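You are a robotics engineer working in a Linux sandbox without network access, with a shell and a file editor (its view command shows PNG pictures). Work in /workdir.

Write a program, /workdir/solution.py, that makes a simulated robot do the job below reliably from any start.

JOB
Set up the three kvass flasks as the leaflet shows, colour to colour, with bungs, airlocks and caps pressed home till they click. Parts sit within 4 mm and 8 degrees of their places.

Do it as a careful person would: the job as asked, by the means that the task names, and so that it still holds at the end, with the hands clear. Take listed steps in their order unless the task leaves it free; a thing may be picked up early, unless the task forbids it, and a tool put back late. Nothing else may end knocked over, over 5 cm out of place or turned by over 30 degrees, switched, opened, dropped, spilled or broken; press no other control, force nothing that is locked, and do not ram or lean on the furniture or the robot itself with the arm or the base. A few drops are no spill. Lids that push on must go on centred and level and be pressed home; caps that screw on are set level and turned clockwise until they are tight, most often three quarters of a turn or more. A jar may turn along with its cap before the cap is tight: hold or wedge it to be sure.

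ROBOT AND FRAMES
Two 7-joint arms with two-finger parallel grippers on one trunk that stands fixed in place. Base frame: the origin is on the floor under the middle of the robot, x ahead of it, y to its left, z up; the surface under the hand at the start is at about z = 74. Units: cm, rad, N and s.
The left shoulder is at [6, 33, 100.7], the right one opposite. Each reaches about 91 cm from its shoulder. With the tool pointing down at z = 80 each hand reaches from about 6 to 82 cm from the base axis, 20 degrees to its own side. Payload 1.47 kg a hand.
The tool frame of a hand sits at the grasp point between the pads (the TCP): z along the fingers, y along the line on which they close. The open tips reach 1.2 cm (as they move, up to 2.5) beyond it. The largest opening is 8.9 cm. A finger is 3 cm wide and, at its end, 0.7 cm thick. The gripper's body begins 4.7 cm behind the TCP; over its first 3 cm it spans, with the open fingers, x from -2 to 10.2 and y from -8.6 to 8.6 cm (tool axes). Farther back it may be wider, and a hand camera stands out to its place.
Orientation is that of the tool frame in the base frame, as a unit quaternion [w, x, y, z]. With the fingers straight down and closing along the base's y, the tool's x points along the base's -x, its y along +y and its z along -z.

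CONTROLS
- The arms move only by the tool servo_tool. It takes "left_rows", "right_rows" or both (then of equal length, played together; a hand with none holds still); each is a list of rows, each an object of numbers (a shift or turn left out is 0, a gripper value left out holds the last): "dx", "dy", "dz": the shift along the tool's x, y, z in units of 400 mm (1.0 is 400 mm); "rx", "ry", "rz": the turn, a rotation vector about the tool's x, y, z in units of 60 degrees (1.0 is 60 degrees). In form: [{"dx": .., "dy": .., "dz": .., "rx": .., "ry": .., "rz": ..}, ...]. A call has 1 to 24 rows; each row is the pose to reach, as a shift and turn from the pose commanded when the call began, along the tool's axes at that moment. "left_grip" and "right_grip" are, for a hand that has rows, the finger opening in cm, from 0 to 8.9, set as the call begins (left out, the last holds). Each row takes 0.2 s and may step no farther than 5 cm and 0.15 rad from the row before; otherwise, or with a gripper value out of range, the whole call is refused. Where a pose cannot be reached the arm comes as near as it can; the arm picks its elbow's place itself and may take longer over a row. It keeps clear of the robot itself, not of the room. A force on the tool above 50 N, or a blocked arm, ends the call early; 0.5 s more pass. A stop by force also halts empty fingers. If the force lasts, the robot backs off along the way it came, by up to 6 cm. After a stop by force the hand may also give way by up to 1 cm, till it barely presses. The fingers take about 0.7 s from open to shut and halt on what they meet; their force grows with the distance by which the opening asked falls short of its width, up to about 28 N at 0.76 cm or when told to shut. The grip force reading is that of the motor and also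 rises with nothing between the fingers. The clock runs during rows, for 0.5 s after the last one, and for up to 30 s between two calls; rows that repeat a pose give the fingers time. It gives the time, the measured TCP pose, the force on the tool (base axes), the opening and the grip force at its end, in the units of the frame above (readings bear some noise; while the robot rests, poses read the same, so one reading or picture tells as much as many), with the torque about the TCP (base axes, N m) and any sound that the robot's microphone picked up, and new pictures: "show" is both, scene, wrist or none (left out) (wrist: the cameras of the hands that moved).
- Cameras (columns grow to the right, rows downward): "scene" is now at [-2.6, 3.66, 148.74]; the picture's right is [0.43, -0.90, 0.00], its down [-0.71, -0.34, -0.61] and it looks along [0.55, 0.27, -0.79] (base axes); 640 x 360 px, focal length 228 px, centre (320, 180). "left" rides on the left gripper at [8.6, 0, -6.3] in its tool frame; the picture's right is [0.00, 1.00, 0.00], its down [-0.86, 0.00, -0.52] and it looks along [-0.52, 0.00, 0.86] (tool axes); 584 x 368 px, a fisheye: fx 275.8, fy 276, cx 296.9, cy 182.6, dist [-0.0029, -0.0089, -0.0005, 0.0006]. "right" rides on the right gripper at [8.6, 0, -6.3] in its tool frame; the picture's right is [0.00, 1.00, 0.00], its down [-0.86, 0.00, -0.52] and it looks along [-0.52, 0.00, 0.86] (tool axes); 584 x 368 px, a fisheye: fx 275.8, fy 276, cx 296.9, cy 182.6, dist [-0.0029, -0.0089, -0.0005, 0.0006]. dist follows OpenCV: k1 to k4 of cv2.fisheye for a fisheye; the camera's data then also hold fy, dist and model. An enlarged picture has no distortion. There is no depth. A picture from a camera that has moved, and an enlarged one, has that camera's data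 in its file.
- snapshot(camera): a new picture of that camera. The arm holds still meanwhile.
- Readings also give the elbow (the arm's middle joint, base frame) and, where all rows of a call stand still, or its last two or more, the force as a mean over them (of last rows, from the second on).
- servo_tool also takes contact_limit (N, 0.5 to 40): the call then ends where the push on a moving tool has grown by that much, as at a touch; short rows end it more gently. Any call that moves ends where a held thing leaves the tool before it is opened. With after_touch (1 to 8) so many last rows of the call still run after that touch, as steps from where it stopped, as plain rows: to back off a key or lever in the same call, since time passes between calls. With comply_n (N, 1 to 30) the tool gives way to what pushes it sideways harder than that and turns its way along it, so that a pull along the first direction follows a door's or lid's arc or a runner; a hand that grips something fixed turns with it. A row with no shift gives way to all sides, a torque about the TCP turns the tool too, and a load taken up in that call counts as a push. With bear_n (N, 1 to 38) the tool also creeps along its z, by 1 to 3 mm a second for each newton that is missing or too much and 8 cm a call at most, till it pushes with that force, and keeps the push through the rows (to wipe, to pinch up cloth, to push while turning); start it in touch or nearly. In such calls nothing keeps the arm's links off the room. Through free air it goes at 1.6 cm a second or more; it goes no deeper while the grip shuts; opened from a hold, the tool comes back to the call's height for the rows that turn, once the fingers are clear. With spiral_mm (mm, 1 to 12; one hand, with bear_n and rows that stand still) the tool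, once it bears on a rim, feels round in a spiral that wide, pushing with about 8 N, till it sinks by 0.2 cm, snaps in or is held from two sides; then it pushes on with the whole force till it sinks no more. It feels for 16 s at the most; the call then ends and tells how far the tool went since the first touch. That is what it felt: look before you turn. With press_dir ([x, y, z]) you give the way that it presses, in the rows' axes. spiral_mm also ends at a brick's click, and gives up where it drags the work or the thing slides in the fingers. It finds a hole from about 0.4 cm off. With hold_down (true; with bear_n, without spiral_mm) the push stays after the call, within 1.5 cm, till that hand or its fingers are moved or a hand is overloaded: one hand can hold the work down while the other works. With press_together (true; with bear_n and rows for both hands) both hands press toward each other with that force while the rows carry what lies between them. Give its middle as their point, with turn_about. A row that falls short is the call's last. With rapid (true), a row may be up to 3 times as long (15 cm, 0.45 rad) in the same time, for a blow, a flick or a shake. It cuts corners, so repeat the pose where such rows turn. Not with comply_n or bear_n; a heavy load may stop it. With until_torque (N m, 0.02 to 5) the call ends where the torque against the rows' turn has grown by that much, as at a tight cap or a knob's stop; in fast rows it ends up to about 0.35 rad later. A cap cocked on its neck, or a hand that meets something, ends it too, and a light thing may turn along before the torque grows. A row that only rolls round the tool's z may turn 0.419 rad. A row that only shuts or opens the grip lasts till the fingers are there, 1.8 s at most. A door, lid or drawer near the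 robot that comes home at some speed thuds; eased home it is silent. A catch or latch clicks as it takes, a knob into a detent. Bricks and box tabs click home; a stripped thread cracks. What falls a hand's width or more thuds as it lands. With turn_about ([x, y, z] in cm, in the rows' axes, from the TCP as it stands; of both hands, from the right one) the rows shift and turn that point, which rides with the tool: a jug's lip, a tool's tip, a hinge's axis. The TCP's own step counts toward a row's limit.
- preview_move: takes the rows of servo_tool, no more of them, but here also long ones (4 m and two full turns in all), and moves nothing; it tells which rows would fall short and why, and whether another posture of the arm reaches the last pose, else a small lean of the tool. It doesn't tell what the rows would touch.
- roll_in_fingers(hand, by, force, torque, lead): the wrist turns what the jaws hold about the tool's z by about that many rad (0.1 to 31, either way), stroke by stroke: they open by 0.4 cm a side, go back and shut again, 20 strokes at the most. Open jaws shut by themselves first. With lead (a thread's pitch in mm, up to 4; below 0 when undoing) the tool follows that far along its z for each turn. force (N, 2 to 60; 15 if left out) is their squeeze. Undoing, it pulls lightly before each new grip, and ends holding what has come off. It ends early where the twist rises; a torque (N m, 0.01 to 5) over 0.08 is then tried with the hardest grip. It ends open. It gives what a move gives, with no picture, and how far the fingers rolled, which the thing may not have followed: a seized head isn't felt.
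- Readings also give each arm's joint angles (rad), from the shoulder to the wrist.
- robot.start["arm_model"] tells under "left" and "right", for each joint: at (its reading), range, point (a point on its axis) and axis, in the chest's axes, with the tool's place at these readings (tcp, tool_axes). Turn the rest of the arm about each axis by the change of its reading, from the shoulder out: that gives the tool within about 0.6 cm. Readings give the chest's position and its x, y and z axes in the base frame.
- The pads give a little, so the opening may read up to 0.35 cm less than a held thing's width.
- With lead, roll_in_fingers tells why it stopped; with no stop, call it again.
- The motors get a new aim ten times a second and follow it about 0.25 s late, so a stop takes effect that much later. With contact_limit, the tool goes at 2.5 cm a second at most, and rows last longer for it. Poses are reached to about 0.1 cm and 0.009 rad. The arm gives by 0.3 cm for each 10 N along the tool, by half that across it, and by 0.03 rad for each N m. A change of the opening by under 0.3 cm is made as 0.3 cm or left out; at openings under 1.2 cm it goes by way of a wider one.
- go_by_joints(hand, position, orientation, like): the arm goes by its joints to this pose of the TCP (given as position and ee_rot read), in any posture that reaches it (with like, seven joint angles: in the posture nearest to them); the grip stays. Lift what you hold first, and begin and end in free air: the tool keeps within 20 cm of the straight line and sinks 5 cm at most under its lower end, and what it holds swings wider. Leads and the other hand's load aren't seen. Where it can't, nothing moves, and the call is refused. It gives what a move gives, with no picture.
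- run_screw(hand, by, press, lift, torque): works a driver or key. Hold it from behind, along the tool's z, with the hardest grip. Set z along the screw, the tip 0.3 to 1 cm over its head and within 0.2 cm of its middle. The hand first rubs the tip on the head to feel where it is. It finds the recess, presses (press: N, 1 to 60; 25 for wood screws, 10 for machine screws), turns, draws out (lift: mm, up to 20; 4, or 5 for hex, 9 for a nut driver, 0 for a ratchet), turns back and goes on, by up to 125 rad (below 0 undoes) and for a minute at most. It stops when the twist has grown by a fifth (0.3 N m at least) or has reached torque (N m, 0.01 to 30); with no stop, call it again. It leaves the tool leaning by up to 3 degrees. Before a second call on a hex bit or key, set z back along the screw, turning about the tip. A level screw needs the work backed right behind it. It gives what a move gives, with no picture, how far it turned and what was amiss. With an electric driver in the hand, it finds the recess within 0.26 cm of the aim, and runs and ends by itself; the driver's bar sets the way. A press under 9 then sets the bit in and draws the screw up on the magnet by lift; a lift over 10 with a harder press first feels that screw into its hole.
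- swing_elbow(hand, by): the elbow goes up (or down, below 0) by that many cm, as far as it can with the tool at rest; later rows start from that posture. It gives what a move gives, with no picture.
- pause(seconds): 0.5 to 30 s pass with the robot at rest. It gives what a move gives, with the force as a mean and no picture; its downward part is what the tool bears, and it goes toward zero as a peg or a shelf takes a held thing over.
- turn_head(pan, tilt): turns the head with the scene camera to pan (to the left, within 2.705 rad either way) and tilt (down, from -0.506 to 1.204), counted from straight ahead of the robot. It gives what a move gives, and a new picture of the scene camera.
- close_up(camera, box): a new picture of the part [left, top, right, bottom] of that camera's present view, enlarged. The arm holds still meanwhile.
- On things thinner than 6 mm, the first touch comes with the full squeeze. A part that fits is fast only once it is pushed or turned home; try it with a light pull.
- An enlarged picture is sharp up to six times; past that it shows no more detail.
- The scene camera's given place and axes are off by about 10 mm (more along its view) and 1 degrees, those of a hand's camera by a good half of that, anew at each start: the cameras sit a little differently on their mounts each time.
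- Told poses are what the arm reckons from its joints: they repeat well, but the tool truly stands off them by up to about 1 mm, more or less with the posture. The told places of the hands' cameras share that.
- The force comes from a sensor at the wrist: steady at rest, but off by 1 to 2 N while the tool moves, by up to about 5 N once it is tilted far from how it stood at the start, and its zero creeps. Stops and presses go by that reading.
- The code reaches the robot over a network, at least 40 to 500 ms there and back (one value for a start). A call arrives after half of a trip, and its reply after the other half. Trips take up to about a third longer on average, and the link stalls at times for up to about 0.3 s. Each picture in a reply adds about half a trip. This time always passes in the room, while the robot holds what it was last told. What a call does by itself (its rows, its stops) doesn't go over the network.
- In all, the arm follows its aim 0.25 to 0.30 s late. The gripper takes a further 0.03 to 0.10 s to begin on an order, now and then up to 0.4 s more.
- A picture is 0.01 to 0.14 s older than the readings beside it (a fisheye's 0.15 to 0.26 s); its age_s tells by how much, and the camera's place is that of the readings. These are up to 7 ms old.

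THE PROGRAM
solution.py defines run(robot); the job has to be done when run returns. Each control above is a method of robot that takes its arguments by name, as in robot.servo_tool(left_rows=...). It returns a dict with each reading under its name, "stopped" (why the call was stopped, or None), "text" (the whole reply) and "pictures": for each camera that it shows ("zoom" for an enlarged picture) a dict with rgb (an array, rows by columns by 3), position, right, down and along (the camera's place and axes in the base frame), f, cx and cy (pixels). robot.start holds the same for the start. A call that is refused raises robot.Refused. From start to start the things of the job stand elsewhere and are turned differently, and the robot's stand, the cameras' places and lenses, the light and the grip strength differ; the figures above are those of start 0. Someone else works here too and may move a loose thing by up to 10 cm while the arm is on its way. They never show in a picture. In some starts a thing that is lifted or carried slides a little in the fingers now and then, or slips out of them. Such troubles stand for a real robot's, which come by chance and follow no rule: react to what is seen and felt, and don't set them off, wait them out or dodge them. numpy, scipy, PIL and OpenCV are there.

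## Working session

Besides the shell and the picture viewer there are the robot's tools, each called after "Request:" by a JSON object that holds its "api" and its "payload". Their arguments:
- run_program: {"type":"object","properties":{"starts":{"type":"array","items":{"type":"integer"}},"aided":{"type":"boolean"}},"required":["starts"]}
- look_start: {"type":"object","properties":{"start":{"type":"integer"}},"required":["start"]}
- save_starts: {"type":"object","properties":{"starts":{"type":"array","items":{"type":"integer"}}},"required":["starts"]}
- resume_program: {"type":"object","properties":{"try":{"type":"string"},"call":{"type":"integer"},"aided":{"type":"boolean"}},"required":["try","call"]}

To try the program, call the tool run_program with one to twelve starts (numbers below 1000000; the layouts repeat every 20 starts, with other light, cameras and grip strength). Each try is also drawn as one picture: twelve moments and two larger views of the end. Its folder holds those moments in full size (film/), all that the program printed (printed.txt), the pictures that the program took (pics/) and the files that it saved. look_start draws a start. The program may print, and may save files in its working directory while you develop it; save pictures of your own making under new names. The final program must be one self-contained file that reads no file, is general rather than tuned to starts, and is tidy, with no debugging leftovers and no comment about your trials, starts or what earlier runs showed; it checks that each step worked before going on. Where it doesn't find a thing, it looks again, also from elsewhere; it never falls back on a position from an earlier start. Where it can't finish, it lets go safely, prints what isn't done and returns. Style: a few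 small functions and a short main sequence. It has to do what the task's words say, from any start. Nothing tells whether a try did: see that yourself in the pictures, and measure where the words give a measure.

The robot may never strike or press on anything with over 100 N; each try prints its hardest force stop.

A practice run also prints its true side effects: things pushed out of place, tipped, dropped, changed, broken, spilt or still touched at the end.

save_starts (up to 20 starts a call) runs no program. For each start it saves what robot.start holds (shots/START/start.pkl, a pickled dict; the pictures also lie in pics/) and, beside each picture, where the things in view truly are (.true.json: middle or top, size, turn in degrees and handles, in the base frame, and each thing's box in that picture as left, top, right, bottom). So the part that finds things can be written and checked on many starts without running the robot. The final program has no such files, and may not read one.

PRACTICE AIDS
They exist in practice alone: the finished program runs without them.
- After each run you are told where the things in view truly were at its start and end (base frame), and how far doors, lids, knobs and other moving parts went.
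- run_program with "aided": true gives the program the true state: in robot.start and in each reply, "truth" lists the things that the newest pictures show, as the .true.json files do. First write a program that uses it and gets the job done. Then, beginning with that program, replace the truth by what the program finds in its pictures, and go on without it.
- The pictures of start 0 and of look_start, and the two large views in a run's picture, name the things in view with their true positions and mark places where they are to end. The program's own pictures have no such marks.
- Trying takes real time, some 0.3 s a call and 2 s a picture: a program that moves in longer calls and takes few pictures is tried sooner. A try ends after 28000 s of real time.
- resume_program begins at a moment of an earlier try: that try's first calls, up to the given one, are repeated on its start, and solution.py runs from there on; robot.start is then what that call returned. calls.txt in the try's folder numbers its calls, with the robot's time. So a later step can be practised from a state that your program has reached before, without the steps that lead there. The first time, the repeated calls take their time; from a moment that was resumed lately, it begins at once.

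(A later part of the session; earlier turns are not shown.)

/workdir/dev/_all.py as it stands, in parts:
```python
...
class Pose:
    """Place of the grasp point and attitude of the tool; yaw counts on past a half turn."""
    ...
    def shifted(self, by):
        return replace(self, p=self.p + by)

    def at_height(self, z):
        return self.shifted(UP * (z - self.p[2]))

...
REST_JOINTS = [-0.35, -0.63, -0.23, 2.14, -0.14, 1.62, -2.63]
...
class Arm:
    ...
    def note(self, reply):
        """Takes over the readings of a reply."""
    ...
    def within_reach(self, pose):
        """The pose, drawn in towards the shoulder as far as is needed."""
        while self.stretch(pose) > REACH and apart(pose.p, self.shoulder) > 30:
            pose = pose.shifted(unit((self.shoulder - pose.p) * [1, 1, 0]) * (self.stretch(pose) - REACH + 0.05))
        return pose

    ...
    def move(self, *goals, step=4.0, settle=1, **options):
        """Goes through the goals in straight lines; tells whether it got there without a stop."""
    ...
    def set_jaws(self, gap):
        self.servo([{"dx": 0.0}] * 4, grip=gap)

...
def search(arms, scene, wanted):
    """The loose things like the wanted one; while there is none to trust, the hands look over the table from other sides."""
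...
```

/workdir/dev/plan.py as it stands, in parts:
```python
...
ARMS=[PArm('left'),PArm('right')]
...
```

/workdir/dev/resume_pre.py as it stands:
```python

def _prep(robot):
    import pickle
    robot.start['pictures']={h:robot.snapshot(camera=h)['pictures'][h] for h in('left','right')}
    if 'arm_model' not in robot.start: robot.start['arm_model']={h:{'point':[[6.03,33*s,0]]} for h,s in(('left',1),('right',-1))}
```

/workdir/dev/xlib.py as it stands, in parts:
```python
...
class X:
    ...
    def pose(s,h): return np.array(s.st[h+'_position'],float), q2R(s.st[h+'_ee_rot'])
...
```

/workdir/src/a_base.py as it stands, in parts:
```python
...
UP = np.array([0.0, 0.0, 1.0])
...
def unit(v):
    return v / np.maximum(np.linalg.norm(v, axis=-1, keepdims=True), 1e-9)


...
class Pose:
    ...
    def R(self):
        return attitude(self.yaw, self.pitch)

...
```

```bash
cd /workdir && python3 dev/sum.py 024_start5 200 70 | grep -v "insert TROUBLE" | head -64
```

```text
===== 024_start5 2670.3
  #   93.1 red cap right grasp [27.04 18.91 77.04] y0 p33 put [25.75 24.81 77.21] y-45 p-57 price 0.6 DETOUR
 131.1 v14 pick: red cap [27.34 18.79 75.21] tilt 0.0 tr 0.62 ERR [-0.66 -0.11 0.01] truetilt 0 moved [-0.51 -0.1 0. ]
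 131.1 pick TROUBLE it is gone from between the fingers
  #  131.1 white bell right grasp [36.47 24.9 77.49] y-150 p-55 put [28.67 18.11 76.62] y0 p35 price 1.2 DETOUR
 157.9 pick TROUBLE the fingers met something
  #  157.9 yellow bung right grasp [23.98 11.83 77.49] y0 p33 put [26.07 20.5 77. ] y-45 p-57 price 0.2 DETOUR
  #  215.0 yellow bung right grasp [24.28 22.29 77.73] y-45 p25 put [26.63 14.11 75.45] y-180 p-65 price 7.2 DETOUR
 248.5 lay_down TROUBLE the arm was stopped on its way
 256.8 REFUSED go_by_joints it found no way there; nothing moved
 265.6 lay_down TROUBLE the arm was stopped on its way
 284.2 lay_down TROUBLE the arm was stopped on its way
 299.9 lay_down TROUBLE the arm was stopped on its way
  #  323.4 blue cap right grasp [25.81 3.95 77.04] y-15 p25 put [28.45 18.28 76.91] y-90 p-65 price 0.3 DETOUR
  #  367.8 white bell right grasp [38.94 24.56 77.49] y-45 p-55 put [26.67 6.11 76.62] y0 p35 price 6.0 DETOUR
 382.9 v26 look_again: white bell [37.16 25.05 75.71] tilt 0.0 tr 0.29 ERR [1.36 1.45 0.01] truetilt 0 moved [-0.68 -0.61 0. ]
 382.9 pick TROUBLE it isn't where it was
  #  627.6 yellow bung left grasp [25.65 14.68 76.98] y30 p-45 put [ 22.62 -13.91 78.28] y0 p45 price 4.8 DETOUR
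 666.3 pick TROUBLE the jaws didn't shut on it
  #  681.3 yellow bung left grasp [25.09 14.94 76.98] y45 p-45 put [ 22.62 -13.91 78.28] y0 p45 price 5.3 DETOUR
 723.1 pick TROUBLE the jaws didn't shut on it
  #  738.2 yellow bung left grasp [24.8 13.31 76.98] y30 p-45 put [ 22.62 -13.91 78.28] y0 p45 price 4.8 DETOUR
  #  792.0 yellow bung left grasp [ 26.41 -13.91 77.33] y0 p-45 put [39.06 5.26 89.13] y30 p45 price 1.8
 798.2 v70 look_again: yellow bung [ 24.31 -13.34 75.91] tilt 90.0 tr 0.49 ERR [-0.09 -1.34 0.01] truetilt 90 moved [-0.09 0.56 0. ]
 798.2 pick TROUBLE it isn't where it was
  # 1162.2 red cap left grasp [36.35 27.94 76.95] y30 p-8 put [39.2 -2.5 95.35] y30 p-8 price 0.4
1209.5 l {'bear_n': 8, 'spiral_mm': 4} [39.29 -2.57 97.04] F [-1.0, 0.3, 7.6] gap 4.29 ['the left tool went since the first touch: [0.04, 0.0, -0.01]']
1238.9 l {'bear_n': 8, 'spiral_mm': 4} [39.15 -2.64 97.01] F [-1.0, -0.5, 8.1] gap 4.29 ['the left tool went since the first touch: [-0.01, 0.03, 0.0]']
1248.0 measure_held v129 red cap [38.95 -2.66 96.37] tilt 5.4 tr 0.76 ERR [0.05 0.04 0.17] truetilt 180 slid [ 0.07 0.02 -0.13] 6deg gap 4.29
1269.8 l {'bear_n': 8, 'spiral_mm': 4} [39.28 -2.6 97.12] F [-2.2, -0.8, 7.5] gap 4.29 ['the left tool went since the first touch: [0.18, 0.07, 0.03]']
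  # 1281.9 red cap left grasp [26.39 6.09 76.96] y15 p0 put [39.02 -2.62 95.36] y30 p0 price 0.0
1328.7 l {'bear_n': 8, 'spiral_mm': 4} [39.13 -2.61 97.04] F [-0.8, 0.6, 7.9] gap 4.29 ['the left tool went since the first touch: [0.03, 0.0, 0.0]']
1333.3 measure_held v136 red cap [ 39.29 -2.42 100.67] tilt 2.4 tr 0.69 ERR [ 0.29 0.18 -0.23] truetilt 180 slid [-0.35 -0.03 0.16] 3deg gap 4.29
1339.0 measure_held v138 red cap [39.04 -2.65 96.29] tilt 0.3 tr 0.85 ERR [ 0.34 0.15 -0.21] truetilt 178 slid [-0. -0. 0.] 0deg gap 4.29
1360.9 l {'bear_n': 8, 'spiral_mm': 4} [38.76 -2.83 97.03] F [-2.3, -0.4, 9.0] gap 4.29 ['the left tool went since the first touch: [0.02, 0.02, 0.0]']
1364.4 measure_held v139 red cap [ 39.01 -2.61 100.79] tilt 0.2 tr 0.84 ERR [ 0.31 0.19 -0.21] truetilt 177 slid [ 0. 0. -0.01] 0deg gap 4.29
1390.7 l {'bear_n': 8, 'spiral_mm': 4} [38.77 -2.86 97.05] F [-1.6, -0.4, 8.6] gap 4.29 ['the left tool went since the first touch: [0.01, 0.02, 0.0]']
1397.4 measure_held v142 red cap [26.56 6.16 80.35] tilt 5.1 tr 0.76 ERR [0.06 0.06 0.15] truetilt 180 slid [-0.18 0.02 -0.12] 5deg gap 4.29
  # 1404.3 red cap left grasp [26.39 6.09 76.96] y45 p0 put [39.03 -2.6 95.36] y30 p0 price 0.1
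1424.8 measure_held v145 red cap [ 39.46 -2.42 100.52] tilt 2.7 tr 0.68 ERR [ 0.26 0.18 -0.18] truetilt 180 slid [-0.4 0.01 0.18] 3deg gap 4.29
1429.3 measure_held v147 red cap [38.95 -2.62 96.34] tilt 0.4 tr 0.88 ERR [ 0.35 0.18 -0.16] truetilt 178 slid [-0.01 -0.01 0.01] 0deg gap 4.29
1451.1 l {'bear_n': 8, 'spiral_mm': 4} [38.88 -2.82 97.04] F [-1.8, -0.4, 8.6] gap 4.29 ['the left tool went since the first touch: [0.05, 0.02, -0.01]']
1455.8 measure_held v148 red cap [ 39.03 -2.59 100.81] tilt 0.2 tr 0.85 ERR [ 0.33 0.21 -0.19] truetilt 178 slid [ 0. 0. -0.01] 0deg gap 4.29
1482.0 l {'bear_n': 8, 'spiral_mm': 4} [38.91 -2.83 97.04] F [-2.3, 0.1, 7.6] gap 4.29 ['the left tool went since the first touch: [0.07, 0.0, 0.01]']
1485.5 measure_held v151 red cap [ 39.04 -2.63 100.81] tilt 0.1 tr 0.81 ERR [ 0.34 0.17 -0.19] truetilt 177 slid [-0. 0. -0.] 0deg gap 4.29
1511.9 l {'bear_n': 8, 'spiral_mm': 4} [38.93 -2.81 97.06] F [-2.1, 0.2, 8.7] gap 4.29 ['the left tool went since the first touch: [0.07, 0.0, 0.0]']
1518.6 measure_held v154 red cap [26.84 6.1 80.03] tilt 2.7 tr 0.70 ERR [ 0.34 0.1 -0.17] truetilt 180 slid [-0.4 0.01 0.18] 3deg gap 4.29
  # 1525.4 red cap left grasp [26.39 6.09 76.96] y-15 p0 put [39.03 -2.61 95.36] y30 p0 price 0.1
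1574.5 l {'bear_n': 8, 'spiral_mm': 4} [39.09 -2.74 97.06] F [-1.6, 0.4, 9.0] gap 4.29 ['the left tool went since the first touch: [0.04, -0.01, -0.01]']
1578.0 measure_held v160 red cap [ 39.36 -2.47 100.54] tilt 2.5 tr 0.64 ERR [ 0.36 0.13 -0.26] truetilt 180 slid [-0.33 -0.03 0.23] 2deg gap 4.29
1604.6 l {'bear_n': 8, 'spiral_mm': 4} [38.83 -2.77 97.07] F [-0.5, -0.7, 7.2] gap 4.29 ['the left tool went since the first touch: [-0.03, 0.02, -0.01]']
1634.3 l {'bear_n': 8, 'spiral_mm': 4} [38.87 -2.92 97.08] F [-0.3, 0.3, 7.5] gap 4.29 ['the left tool went since the first touch: [-0.02, -0.03, -0.02]']
  # 1648.0 red cap left grasp [26.39 6.09 76.96] y75 p0 put [39.02 -2.63 95.36] y30 p0 price 0.2
1671.0 measure_held v169 red cap [ 39.47 -2.45 100.52] tilt 2.7 tr 0.68 ERR [ 0.27 0.15 -0.18] truetilt 180 slid [-0.42 -0.01 0.21] 3deg gap 4.29
1697.7 l {'bear_n': 8, 'spiral_mm': 4} [38.81 -2.96 97.05] F [-1.4, 0.2, 9.2] gap 4.29 ['the left tool went since the first touch: [0.05, -0.01, 0.0]']
1701.2 measure_held v172 red cap [ 39.05 -2.58 100.81] tilt 0.3 tr 0.88 ERR [ 0.35 0.12 -0.19] truetilt 177 slid [-0. 0. -0.] 0deg gap 4.29
1727.3 l {'bear_n': 8, 'spiral_mm': 4} [38.71 -2.91 97.06] F [-0.4, 0.7, 6.9] gap 4.29 ['the left tool went since the first touch: [0.0, -0.03, -0.01]']
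1736.3 measure_held v177 red cap [39.02 -2.59 96.34] tilt 0.3 tr 0.80 ERR [ 0.32 0.21 -0.16] truetilt 177 slid [-0. 0. -0.] 0deg gap 4.29
1758.5 l {'bear_n': 8, 'spiral_mm': 4} [38.7 -3. 97.05] F [-0.1, 1.0, 7.4] gap 4.29 ['the left tool went since the first touch: [0.01, -0.05, 0.0]']
  # 1807.7 blue cap left grasp [29.37 21.92 77.04] y89 p-55 put [41.34 14.13 95.08] y45 p35 price 3.2
1859.5 l {'bear_n': 8, 'spiral_mm': 4} [41.23 13.94 96.61] F [-0.2, -1.2, 7.7] gap 4.2 ['the left tool went since the first touch: [0.01, 0.06, 0.01]']
1889.1 l {'bear_n': 8, 'spiral_mm': 4} [41.22 13.97 96.61] F [-1.7, 0.2, 7.2] gap 4.2 ['the left tool went since the first touch: [0.04, 0.02, 0.0]']
1918.7 l {'bear_n': 8, 'spiral_mm': 4} [41.21 13.88 96.58] F [-0.3, 0.0, 8.4] gap 4.2 ['the left tool went since the first touch: [0.01, -0.02, -0.01]']
  # 1932.6 blue cap left grasp [24.39 -3.91 76.96] y0 p0 put [41.92 14.72 95.36] y45 p0 price 0.0
```

```bash
cd /workdir && n=$(grep -n "insert TROUBLE the arm was stopped\|lay_down TROUBLE" runs/024_start2/log.txt | awk -F: '$1>90' | head -1 | cut -d: -f1); sed -n "$((n-16)),$((n+4))p" runs/024_start2/log.txt | cut -c1-250 | sed 's/  */ /g'; grep -n "thud" runs/024_start2/log.txt | cut -c1-200; awk '$1>236 && $1<262' runs/024_start5/log.txt | cut -c1-250 | sed 's/  */ /g' | head -14
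```

```text
1521.3 choose == white bell right grasp [38.7 9.38 76.92] y-134 p-55 put [54.76 6.52 94.61] y-30 p35 price 2.3 
1530.6 v134 look_again: white bell [40.08 10.83 75.13] tilt 90.0 tr 0.78 ERR [-0.02 0.03 0.13] truetilt 88 moved [-0.08 -0.09 0. ]
1537.1 r {'contact_limit': 6} [38.59 9.32 76.94] F [0.9, -0.2, -0.4] gap 3.29 elbz 111.1 []
1538.6 v135 pick: white bell [40.11 10.78 75.13] tilt 90.0 tr 0.81 ERR [ 0.01 -0.02 0.13] truetilt 88 moved [ 0.03 -0.05 0. ]
1543.3 r {'right_grip': 0.0} [38.58 9.32 76.95] F [0.9, -0.1, -0.4] gap 2.06 elbz 111.1 []
1544.9 pick 
1544.9 preview open_route ['right hand would fall short: row 2, 3, 4, 5, 6, 7 (row 2: joint 5, 7 at its end (1 is at the shoulder); short by 2.5 cm and 0.367 rad; another posture of the arm reaches ']
1544.9 preview open_route ['right hand would fall short: row 3, 4, 5, 6, 7, 8, 9 (row 3: joint 6 at its end (1 is at the shoulder); short by 0.0 cm and 0.105 rad; another posture of the arm reaches ']
1544.9 preview open_route ['right hand would fall short: row 2, 4, 5, 6, 7, 8 (row 2: joint 5, 7 at its end (1 is at the shoulder); short by 7.5 cm and 0.209 rad; another posture of the arm reaches ']
1544.9 preview open_route ['right hand would fall short: row 3, 4, 5, 6, 7, 8, 9, 10 (row 3: joint 6 at its end (1 is at the shoulder); short by 0.1 cm and 0.314 rad; another posture of the arm reac']
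1549.8 REFUSED go_by_joints it found no way there; nothing moved
1554.7 r {} [ 33.39 -20.66 112.09] F [0.6, 0.1, -0.3] gap 2.06 elbz 114.19 ['right hand out of reach, approached as far as the arm can: row 9 (row 9: joint 6, 7 at its end (1 is at the shoulder); short by 0.7 cm and 0.017 rad)']
1554.7 REFUSED go_by_joints it found no way there; nothing moved
1554.7 preview open_route ['right hand would fall short: row 2, 3, 4, 5, 6 (row 2: joint 6, 7 at its end (1 is at the shoulder); short by 10.2 cm and 0.489 rad; another posture of the arm reaches th']
1554.7 preview open_route ['right hand would fall short: row 2, 3, 4, 5, 6, 7, 8 (row 2: joint 6, 7 at its end (1 is at the shoulder); short by 0.1 cm and 0.471 rad; another posture of the arm reach']
1557.4 r {} [ 33.45 -20.36 112.02] F [0.7, 0.0, -0.4] gap 2.06 elbz 114.4 ['right hand out of reach, approached as far as the arm can: row 2 (row 2: joint 6, 7 at its end (1 is at the shoulder); short by 2.4 cm and 0.122 rad)']
1557.4 insert TROUBLE the arm was stopped on its way
1557.4 put_in_place TROUBLE the arm was stopped on its way
1557.4 preview open_route ['right hand would fall short: row 2, 3, 4, 5, 6, 7 (row 2: joint 6, 7 at its end (1 is at the shoulder); short by 11.3 cm and 0.506 rad; another posture of the arm reaches']
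1557.4 preview open_route ['right hand would fall short: row 2, 3, 4, 5, 6, 7, 8, 9 (row 2: joint 6, 7 at its end (1 is at the shoulder); short by 0.1 cm and 0.471 rad; another posture of the arm re']
1557.4 preview open_route ['right hand would fall short: row 2, 3, 4, 5 (row 2: joint 6, 7 at its end (1 is at the shoulder); short by 10.6 cm and 0.262 rad; another posture of the arm reaches the l']
80: 239.4    r {'right_grip': 5.5} [ 36.63 -23.73 112.  ] F [1.0, -0.1, 0.3] gap 5.49 elbz 91.59 ['heard: thud']
338:1598.0    r {'right_grip': 3.3} [ 32.96 -19.78  78.32] F [0.8, 0.3, -0.7] gap 3.33 elbz 97.31 ['heard: thud']
416:1920.9    r {'bear_n': 8, 'spiral_mm': 4} [56.    6.23 96.37] F [-1.0, 1.7, 6.7] gap 4.2 elbz 124.41 ['the right tool went since the first touch: [0.45, -0.24, -0.38]', 'heard: thud']
 237.7 r {'right_grip': 0.0} [23.95 22.31 77.78] F [-0.2, 1.0, 0.9] gap 3.12 elbz 117.49 []
 238.9 pick 
 238.9 preview open_route ["right hand would fall short: row 6 (row 6: the arm would meet the robot's body; short by 1.1 cm and 0.384 rad; another posture of the arm reaches the last pose)"]
 248.5 r {} [26.64 14.18 81.68] F [-0.1, 0.2, -0.7] gap 3.12 elbz 122.01 ["right hand out of reach, approached as far as the arm can: row 17 (row 17: the arm would meet the robot's body; short by 0.0 cm and 0.122 rad)"]
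 248.5 lay_down TROUBLE the arm was stopped on its way
 248.5 preview open_route ['right hand would fall short: row 7, 8, 9, 10, 11 (row 7: the arm would meet the other arm; short by 0.3 cm and 0.332 rad; no clear posture reaches the last pose from here']
 248.5 preview open_route ["right hand would fall short: row 10, 11, 12, 13, 14 (row 10: the arm would meet the robot's body; short by 0.0 cm and 2.025 rad; no clear posture reaches the last pose fr"]
 256.8 REFUSED go_by_joints it found no way there; nothing moved
 256.8 preview open_route ["right hand would fall short: row 8 (row 8: the arm would meet the robot's body; short by 12.3 cm and 0.0 rad; no clear posture reaches the last pose from here)"]
 256.8 preview open_route ["right hand would fall short: row 12 (row 12: the arm would meet the robot's body; short by 9.0 cm and 0.0 rad; no clear posture reaches the last pose from here)"]
```

```bash
cd /workdir && grep " 19[6-9]\.[0-9] s\| 20[0-9]\.[0-9] s" runs/024_start2/calls.txt | head -14; cat > dev/exp_tangle.py <<'E'

def run(robot):
    _prep(robot)
    arm=Arm(robot,'right'); print(robot.start['right_joint angles'],arm.pose)
    def q(R): x,y,z,w=Rotation.from_matrix(R).as_quat(); return [w,x,y,z]
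    def go(tag,pose,**k):
        try:
            r=arm.note(robot.go_by_joints(hand='right',position=pose.p.tolist(),orientation=q(pose.R),**k)); print(tag,'OK',r['right_joint angles']); return True
        except robot.Refused as e: print(tag,'refused',e)
    for z in (112,122,132,142):
        ok=arm.move(arm.within_reach(arm.pose.at_height(z))); print(z,ok,arm.pose,robot.pause(seconds=.5)['right_joint angles'])
        if go('rest like',arm.rest,like=REST_JOINTS): return
        if go('near like',Pose(np.r_[arm.p[:2],108],-60,0),like=REST_JOINTS): return
        if go('mid like',Pose(np.r_[45,-30,108],-60,0),like=REST_JOINTS): return
    go('rest any',arm.rest)
E
cat dev/_all.py dev/resume_pre.py dev/exp_tangle.py > solution.py
```

```text
82 196.3 s servo_tool
83 197.8 s servo_tool
84 198.2 s preview_move
85 198.7 s preview_move
86 199.2 s preview_move
87 199.5 s preview_move
88 202.3 s servo_tool
89 207.7 s servo_tool
90 208.7 s preview_move
91 209.0 s preview_move
```

Request:
{"api": "resume_program", "payload": {"try": "024_start2", "call": 83}}

```text
start 2: the program ran to its end; ended at 217 s after 23 calls; force stops 0; side effects: kv cap red is still touched; picture: runs/025_start2/film.png
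truly, at the start (base frame, cm): flask stand middle [56.0, 14.6, 75.4], turned -87.0 degrees; red kvass flask middle [54.2, 35.7, 79.9], turned -84.0 degrees; float bell middle [56.2, 45.7, 75.7], turned 100.0 degrees; yellow kvass flask middle [71.9, 39.0, 79.9], turned 142.0 degrees; float bell middle [38.2, 28.0, 75.7], turned 101.0 degrees; blue kvass flask middle [43.4, 43.5, 79.9], turned -70.0 degrees; float bell middle [44.3, 32.2, 75.7], turned 34.0 degrees; red bung middle [37.9, -15.8, 75.2], turned -128.0 degrees; red airlock middle [44.4, 3.0, 75.8], turned -77.0 degrees; red dust cap middle [45.0, -19.1, 75.2], turned 60.0 degrees; yellow bung middle [68.6, 5.9, 75.2], turned -176.0 degrees; yellow airlock middle [53.4, -10.6, 75.8], turned -122.0 degrees; yellow dust cap middle [42.5, 20.4, 75.2], turned -125.0 degrees; blue bung middle [36.2, 3.3, 75.2], turned -154.0 degrees; blue airlock middle [53.5, -22.9, 75.8], turned -21.0 degrees; blue dust cap middle [41.4, 11.8, 75.2], turned -157.0 degrees
truly, at the end (base frame, cm): flask stand middle [56.0, 14.6, 75.4], turned -87.0 degrees; red kvass flask middle [54.2, 35.7, 79.9], turned -84.0 degrees; float bell middle [56.2, 45.7, 75.7], turned 100.0 degrees; yellow kvass flask middle [71.9, 39.0, 79.9], turned 142.0 degrees; float bell middle [38.2, 28.0, 75.7], turned 101.0 degrees; blue kvass flask middle [43.4, 43.5, 79.9], turned -70.0 degrees; float bell middle [44.3, 32.2, 75.7], turned 34.0 degrees; red bung middle [37.9, -15.8, 75.2], turned -128.0 degrees; red airlock middle [44.4, 3.0, 75.8], turned -77.0 degrees; red dust cap middle [42.0, -7.6, 120.0], turned 46.0 degrees; yellow bung middle [68.6, 5.9, 75.2], turned -176.0 degrees; yellow airlock middle [53.4, -10.6, 75.8], turned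 -122.0 degrees; yellow dust cap middle [42.5, 20.4, 75.2], turned -125.0 degrees; blue bung middle [36.2, 3.3, 75.2], turned -154.0 degrees; blue airlock middle [53.5, -22.9, 75.8], turned -21.0 degrees; blue dust cap middle [41.4, 11.8, 75.2], turned -157.0 degrees
[-1.529, -1.045, 2.44, 1.621, 2.777, -0.984, -0.998] Pose(p=array([41.33, -6.48, 81.14]), yaw=np.float64(-224.54298795745626), pitch=-54.77603717296128)
112 True Pose(p=array([ 41.38,  -6.41, 112.03]), yaw=np.float64(-224.57657452760907), pitch=-54.76888910046701) [-1.562, -0.604, 2.304, 1.272, 2.621, -1.496, -1.48]
rest like refused it found no way there; nothing moved
near like refused it found no way there; nothing moved
mid like refused it found no way there; nothing moved
122 False Pose(p=array([ 41.28,  -6.38, 120.2 ]), yaw=np.float64(135.44456606009297), pitch=-55.099744616870865) [-1.621, -0.812, 1.794, 0.831, 3.046, -1.656, -1.944]
rest like refused it found no way there; nothing moved
near like refused it found no way there; nothing moved
mid like refused it found no way there; nothing moved
132 False Pose(p=array([ 41.32,  -6.55, 120.48]), yaw=np.float64(135.42457223338863), pitch=-55.00579310221152) [-1.632, -0.81, 1.798, 0.815, 3.046, -1.665, -1.951]
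rest like refused it found no way there; nothing moved
near like refused it found no way there; nothing moved
mid like refused it found no way there; nothing moved
142 False Pose(p=array([ 41.16,  -6.79, 121.  ]), yaw=np.float64(135.86912487923814), pitch=-55.175202703676646) [-1.606, -0.794, 1.785, 0.841, 3.032, -1.648, -1.951]
rest like refused it found no way there; nothing moved
near like refused it found no way there; nothing moved
mid like refused it found no way there; nothing moved
rest any refused it found no way there; nothing moved
```

```bash
cd /workdir/dev && cat > t9.py <<'E'
from plan import *
def bend(arm,pose):
    f=pose.R[:,2]; w=pose.p-24.7*f; back=arm.shoulder-w; d=max(np.linalg.norm(back)-5,8)
    a=np.arccos(np.clip((35.1**2+d*d-29.7**2)/(2*35.1*d),-1,1))+.22
    b=unit(back); side=unit(np.cross(b,UP)); up=np.cross(side,b); fore=-(b*np.cos(a)+up*np.sin(a))
    under=np.cross(side,fore); under*=np.sign(under@b)
    return np.degrees(np.arctan2(f@under,f@fore)),np.degrees(np.arcsin(f@side))
rows=[]
for f in sorted(glob.glob('/workdir/runs/0[12]*/log.txt')):
    if f.split('/')[-2]<'015': continue
    for l in open(f):
        m=re.search(r'choose == (\w+ \w+) (left|right) grasp \[(.*?)\] y(\S+) p(\S+) put \[(.*?)\] y(\S+) p(\S+)',l)
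        if m:
            arm=ARMS[m[2]=='right']
            for k,w in((3,'grasp'),(6,'put')):
                q=Pose(np.array(m[k].split(),float),float(m[k+1]),float(m[k+2])); rows.append((*bend(arm,q),f.split('/')[-2],l[:6],m[1],w,q.yaw,q.pitch))
print(len(rows),np.percentile([r[0] for r in rows],[0,2,5,10,25,50]))
for r in sorted(rows,key=lambda r:r[0]+abs(r[1]))[:45]: print('%.0f %.0f'%r[:2],*r[2:])
E
python3 t9.py
```

```text
1046 [-62.96 -18.9    1.01  21.31  36.32  49.47]
-63 17 021_start2 1273.1 white bell grasp 179.0 -55.0
-47 -8 024_start2 1521.3 white bell grasp -134.0 -55.0
-40 2 021_start0 1534.3 white bell grasp -110.0 -55.0
-38 1 015_start10  516.7 blue airlock grasp -165.0 -45.0
-35 4 020_start17  437.2 blue bung grasp -172.0 -45.0
-35 7 020_start17  381.2 blue bung grasp -169.0 -45.0
-30 -7 015_start11  464.0 yellow airlock grasp 119.0 -45.0
-24 -1 021_start2 2077.2 red cap put -120.0 -57.0
-23 0 024_start2  253.0 white bell grasp -120.0 -55.0
-53 34 024_start5  323.4 blue cap put -90.0 -65.0
-31 13 021_start0  840.1 yellow bung grasp -104.0 -55.0
-21 3 016_start7  449.7 yellow airlock grasp -118.0 -45.0
-16 -0 020_start9  580.0 yellow airlock grasp 131.0 -55.0
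-23 -8 016_start6  488.3 red airlock grasp -179.0 -45.0
-20 12 021_start2 1063.1 yellow airlock grasp 149.0 -45.0
-17 -10 015_start8  549.5 blue airlock put 120.0 -45.0
-21 15 020_start16  498.5 yellow airlock grasp 142.0 -45.0
-13 -8 016_start12  551.4 yellow airlock grasp 127.0 -45.0
-25 27 021_start0  830.6 yellow bung grasp -90.0 -55.0
-34 -36 021_start0  404.3 blue cap grasp -150.0 -55.0
4 -5 020_start18  222.4 red bung grasp 135.0 -45.0
5 7 024_start2 1333.7 yellow airlock grasp 148.0 -30.0
9 -5 016_start6  551.6 yellow airlock grasp -166.0 -15.0
10 5 015_start8  472.5 yellow airlock grasp -157.0 -15.0
-3 18 015_start5  405.7 red airlock grasp 150.0 -45.0
-19 -35 024_start5  131.1 white bell grasp -150.0 -55.0
15 -2 020_start17  421.2 blue bung grasp -180.0 -15.0
13 -6 020_start12  545.7 yellow airlock grasp 126.0 -30.0
-22 -42 021_start2 1845.6 white bell grasp 98.0 -55.0
-11 -32 016_start9  762.3 blue airlock grasp 90.0 -45.0
-11 -32 020_start9  714.6 blue airlock grasp 90.0 -45.0
-4 -25 021_start2  174.6 red cap put 0.0 35.0
-7 -29 023_start18  350.7 red flask grasp 160.0 -45.0
13 10 024_start5  950.4 yellow airlock grasp -128.0 -15.0
13 10 015_start5  466.6 yellow airlock grasp -128.0 -15.0
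-19 -42 021_start0 1365.4 white bell grasp -150.0 -55.0
13 11 016_start4  599.5 yellow airlock grasp -114.0 -15.0
-2 25 024_start2 1700.8 white bell grasp -90.0 -45.0
25 0 024_start5 1281.9 red cap grasp 15.0 0.0
25 0 024_start5 1404.3 red cap grasp 45.0 0.0
25 0 024_start5 1525.4 red cap grasp -15.0 0.0
25 0 024_start5 1648.0 red cap grasp 75.0 0.0
25 0 024_start5 2051.6 red cap grasp 105.0 0.0
25 0 015_start11  742.7 blue cap grasp 45.0 0.0
25 0 015_start5  736.2 yellow cap grasp -15.0 0.0
```

```bash
cd /workdir && cat > dev/exp_tangle.py <<'E'

def run(robot):
    _prep(robot)
    arm=Arm(robot,'right')
    def q(R): x,y,z,w=Rotation.from_matrix(R).as_quat(); return [w,x,y,z]
    def go(tag,pose,**k):
        try:
            r=arm.note(robot.go_by_joints(hand='right',position=pose.p.tolist(),orientation=q(pose.R),**k)); print(tag,'OK',r['right_joint angles']); return True
        except robot.Refused as e: print(tag,'refused',end='; ')
    def J(): return robot.pause(seconds=.5)['right_joint angles']
    arm.move(arm.pose.shifted(-4*UP),contact_limit=4); arm.set_jaws(5.5)
    arm.move(arm.pose.at_height(105)); print(J())
    if go('rest like',arm.rest,like=REST_JOINTS): return
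    if go('same like',arm.pose,like=REST_JOINTS): print(arm.pose)
    if go('rest like',arm.rest,like=REST_JOINTS): return
    r=arm.note(robot.swing_elbow(hand='right',by=25)); print(r['right_joint angles'],r['right_elbow'])
    if go('rest like',arm.rest,like=REST_JOINTS): return
    print(arm.move(replace(arm.pose,pitch=0)),arm.pose,J())
    if go('rest like',arm.rest,like=REST_JOINTS): return
    print(arm.move(Pose(np.array([60.,-20,108]),arm.pose.yaw,arm.pose.pitch)),arm.pose,J())
    if go('rest like',arm.rest,like=REST_JOINTS): return
    if go('same like',arm.pose,like=REST_JOINTS): print(arm.pose)
E
cat dev/_all.py dev/resume_pre.py dev/exp_tangle.py > solution.py
```

```text
(no output)
```

Request:
{"api": "resume_program", "payload": {"try": "024_start2", "call": 83}}

```text
start 2: the program ran to its end; ended at 213 s after 7 calls; force stops 0; side effects: none; picture: runs/026_start2/film.png
truly, at the start (base frame, cm): flask stand middle [56.0, 14.6, 75.4], turned -87.0 degrees; red kvass flask middle [54.2, 35.7, 79.9], turned -84.0 degrees; float bell middle [56.2, 45.7, 75.7], turned 100.0 degrees; yellow kvass flask middle [71.9, 39.0, 79.9], turned 142.0 degrees; float bell middle [38.2, 28.0, 75.7], turned 101.0 degrees; blue kvass flask middle [43.4, 43.5, 79.9], turned -70.0 degrees; float bell middle [44.3, 32.2, 75.7], turned 34.0 degrees; red bung middle [37.9, -15.8, 75.2], turned -128.0 degrees; red airlock middle [44.4, 3.0, 75.8], turned -77.0 degrees; red dust cap middle [45.0, -19.1, 75.2], turned 60.0 degrees; yellow bung middle [68.6, 5.9, 75.2], turned -176.0 degrees; yellow airlock middle [53.4, -10.6, 75.8], turned -122.0 degrees; yellow dust cap middle [42.5, 20.4, 75.2], turned -125.0 degrees; blue bung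 middle [36.2, 3.3, 75.2], turned -154.0 degrees; blue airlock middle [53.5, -22.9, 75.8], turned -21.0 degrees; blue dust cap middle [41.4, 11.8, 75.2], turned -157.0 degrees
truly, at the end (base frame, cm): flask stand middle [56.0, 14.6, 75.4], turned -87.0 degrees; red kvass flask middle [54.2, 35.7, 79.9], turned -84.0 degrees; float bell middle [56.2, 45.7, 75.7], turned 100.0 degrees; yellow kvass flask middle [71.9, 39.0, 79.9], turned 142.0 degrees; float bell middle [38.2, 28.0, 75.7], turned 101.0 degrees; blue kvass flask middle [43.4, 43.5, 79.9], turned -70.0 degrees; float bell middle [44.3, 32.2, 75.7], turned 34.0 degrees; red bung middle [37.9, -15.8, 75.2], turned -128.0 degrees; red airlock middle [44.4, 3.0, 75.8], turned -77.0 degrees; red dust cap middle [42.1, -7.3, 76.2], turned 45.0 degrees; yellow bung middle [68.6, 5.9, 75.2], turned -176.0 degrees; yellow airlock middle [53.4, -10.6, 75.8], turned -122.0 degrees; yellow dust cap middle [42.5, 20.4, 75.2], turned -125.0 degrees; blue bung middle [36.2, 3.3, 75.2], turned -154.0 degrees; blue airlock middle [53.5, -22.9, 75.8], turned -21.0 degrees; blue dust cap middle [41.4, 11.8, 75.2], turned -157.0 degrees
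[-1.499, -0.632, 2.313, 1.48, 2.627, -1.351, -1.316]
rest like OK [-0.326, -0.639, -0.25, 2.143, -0.147, 1.623, -2.628]
```

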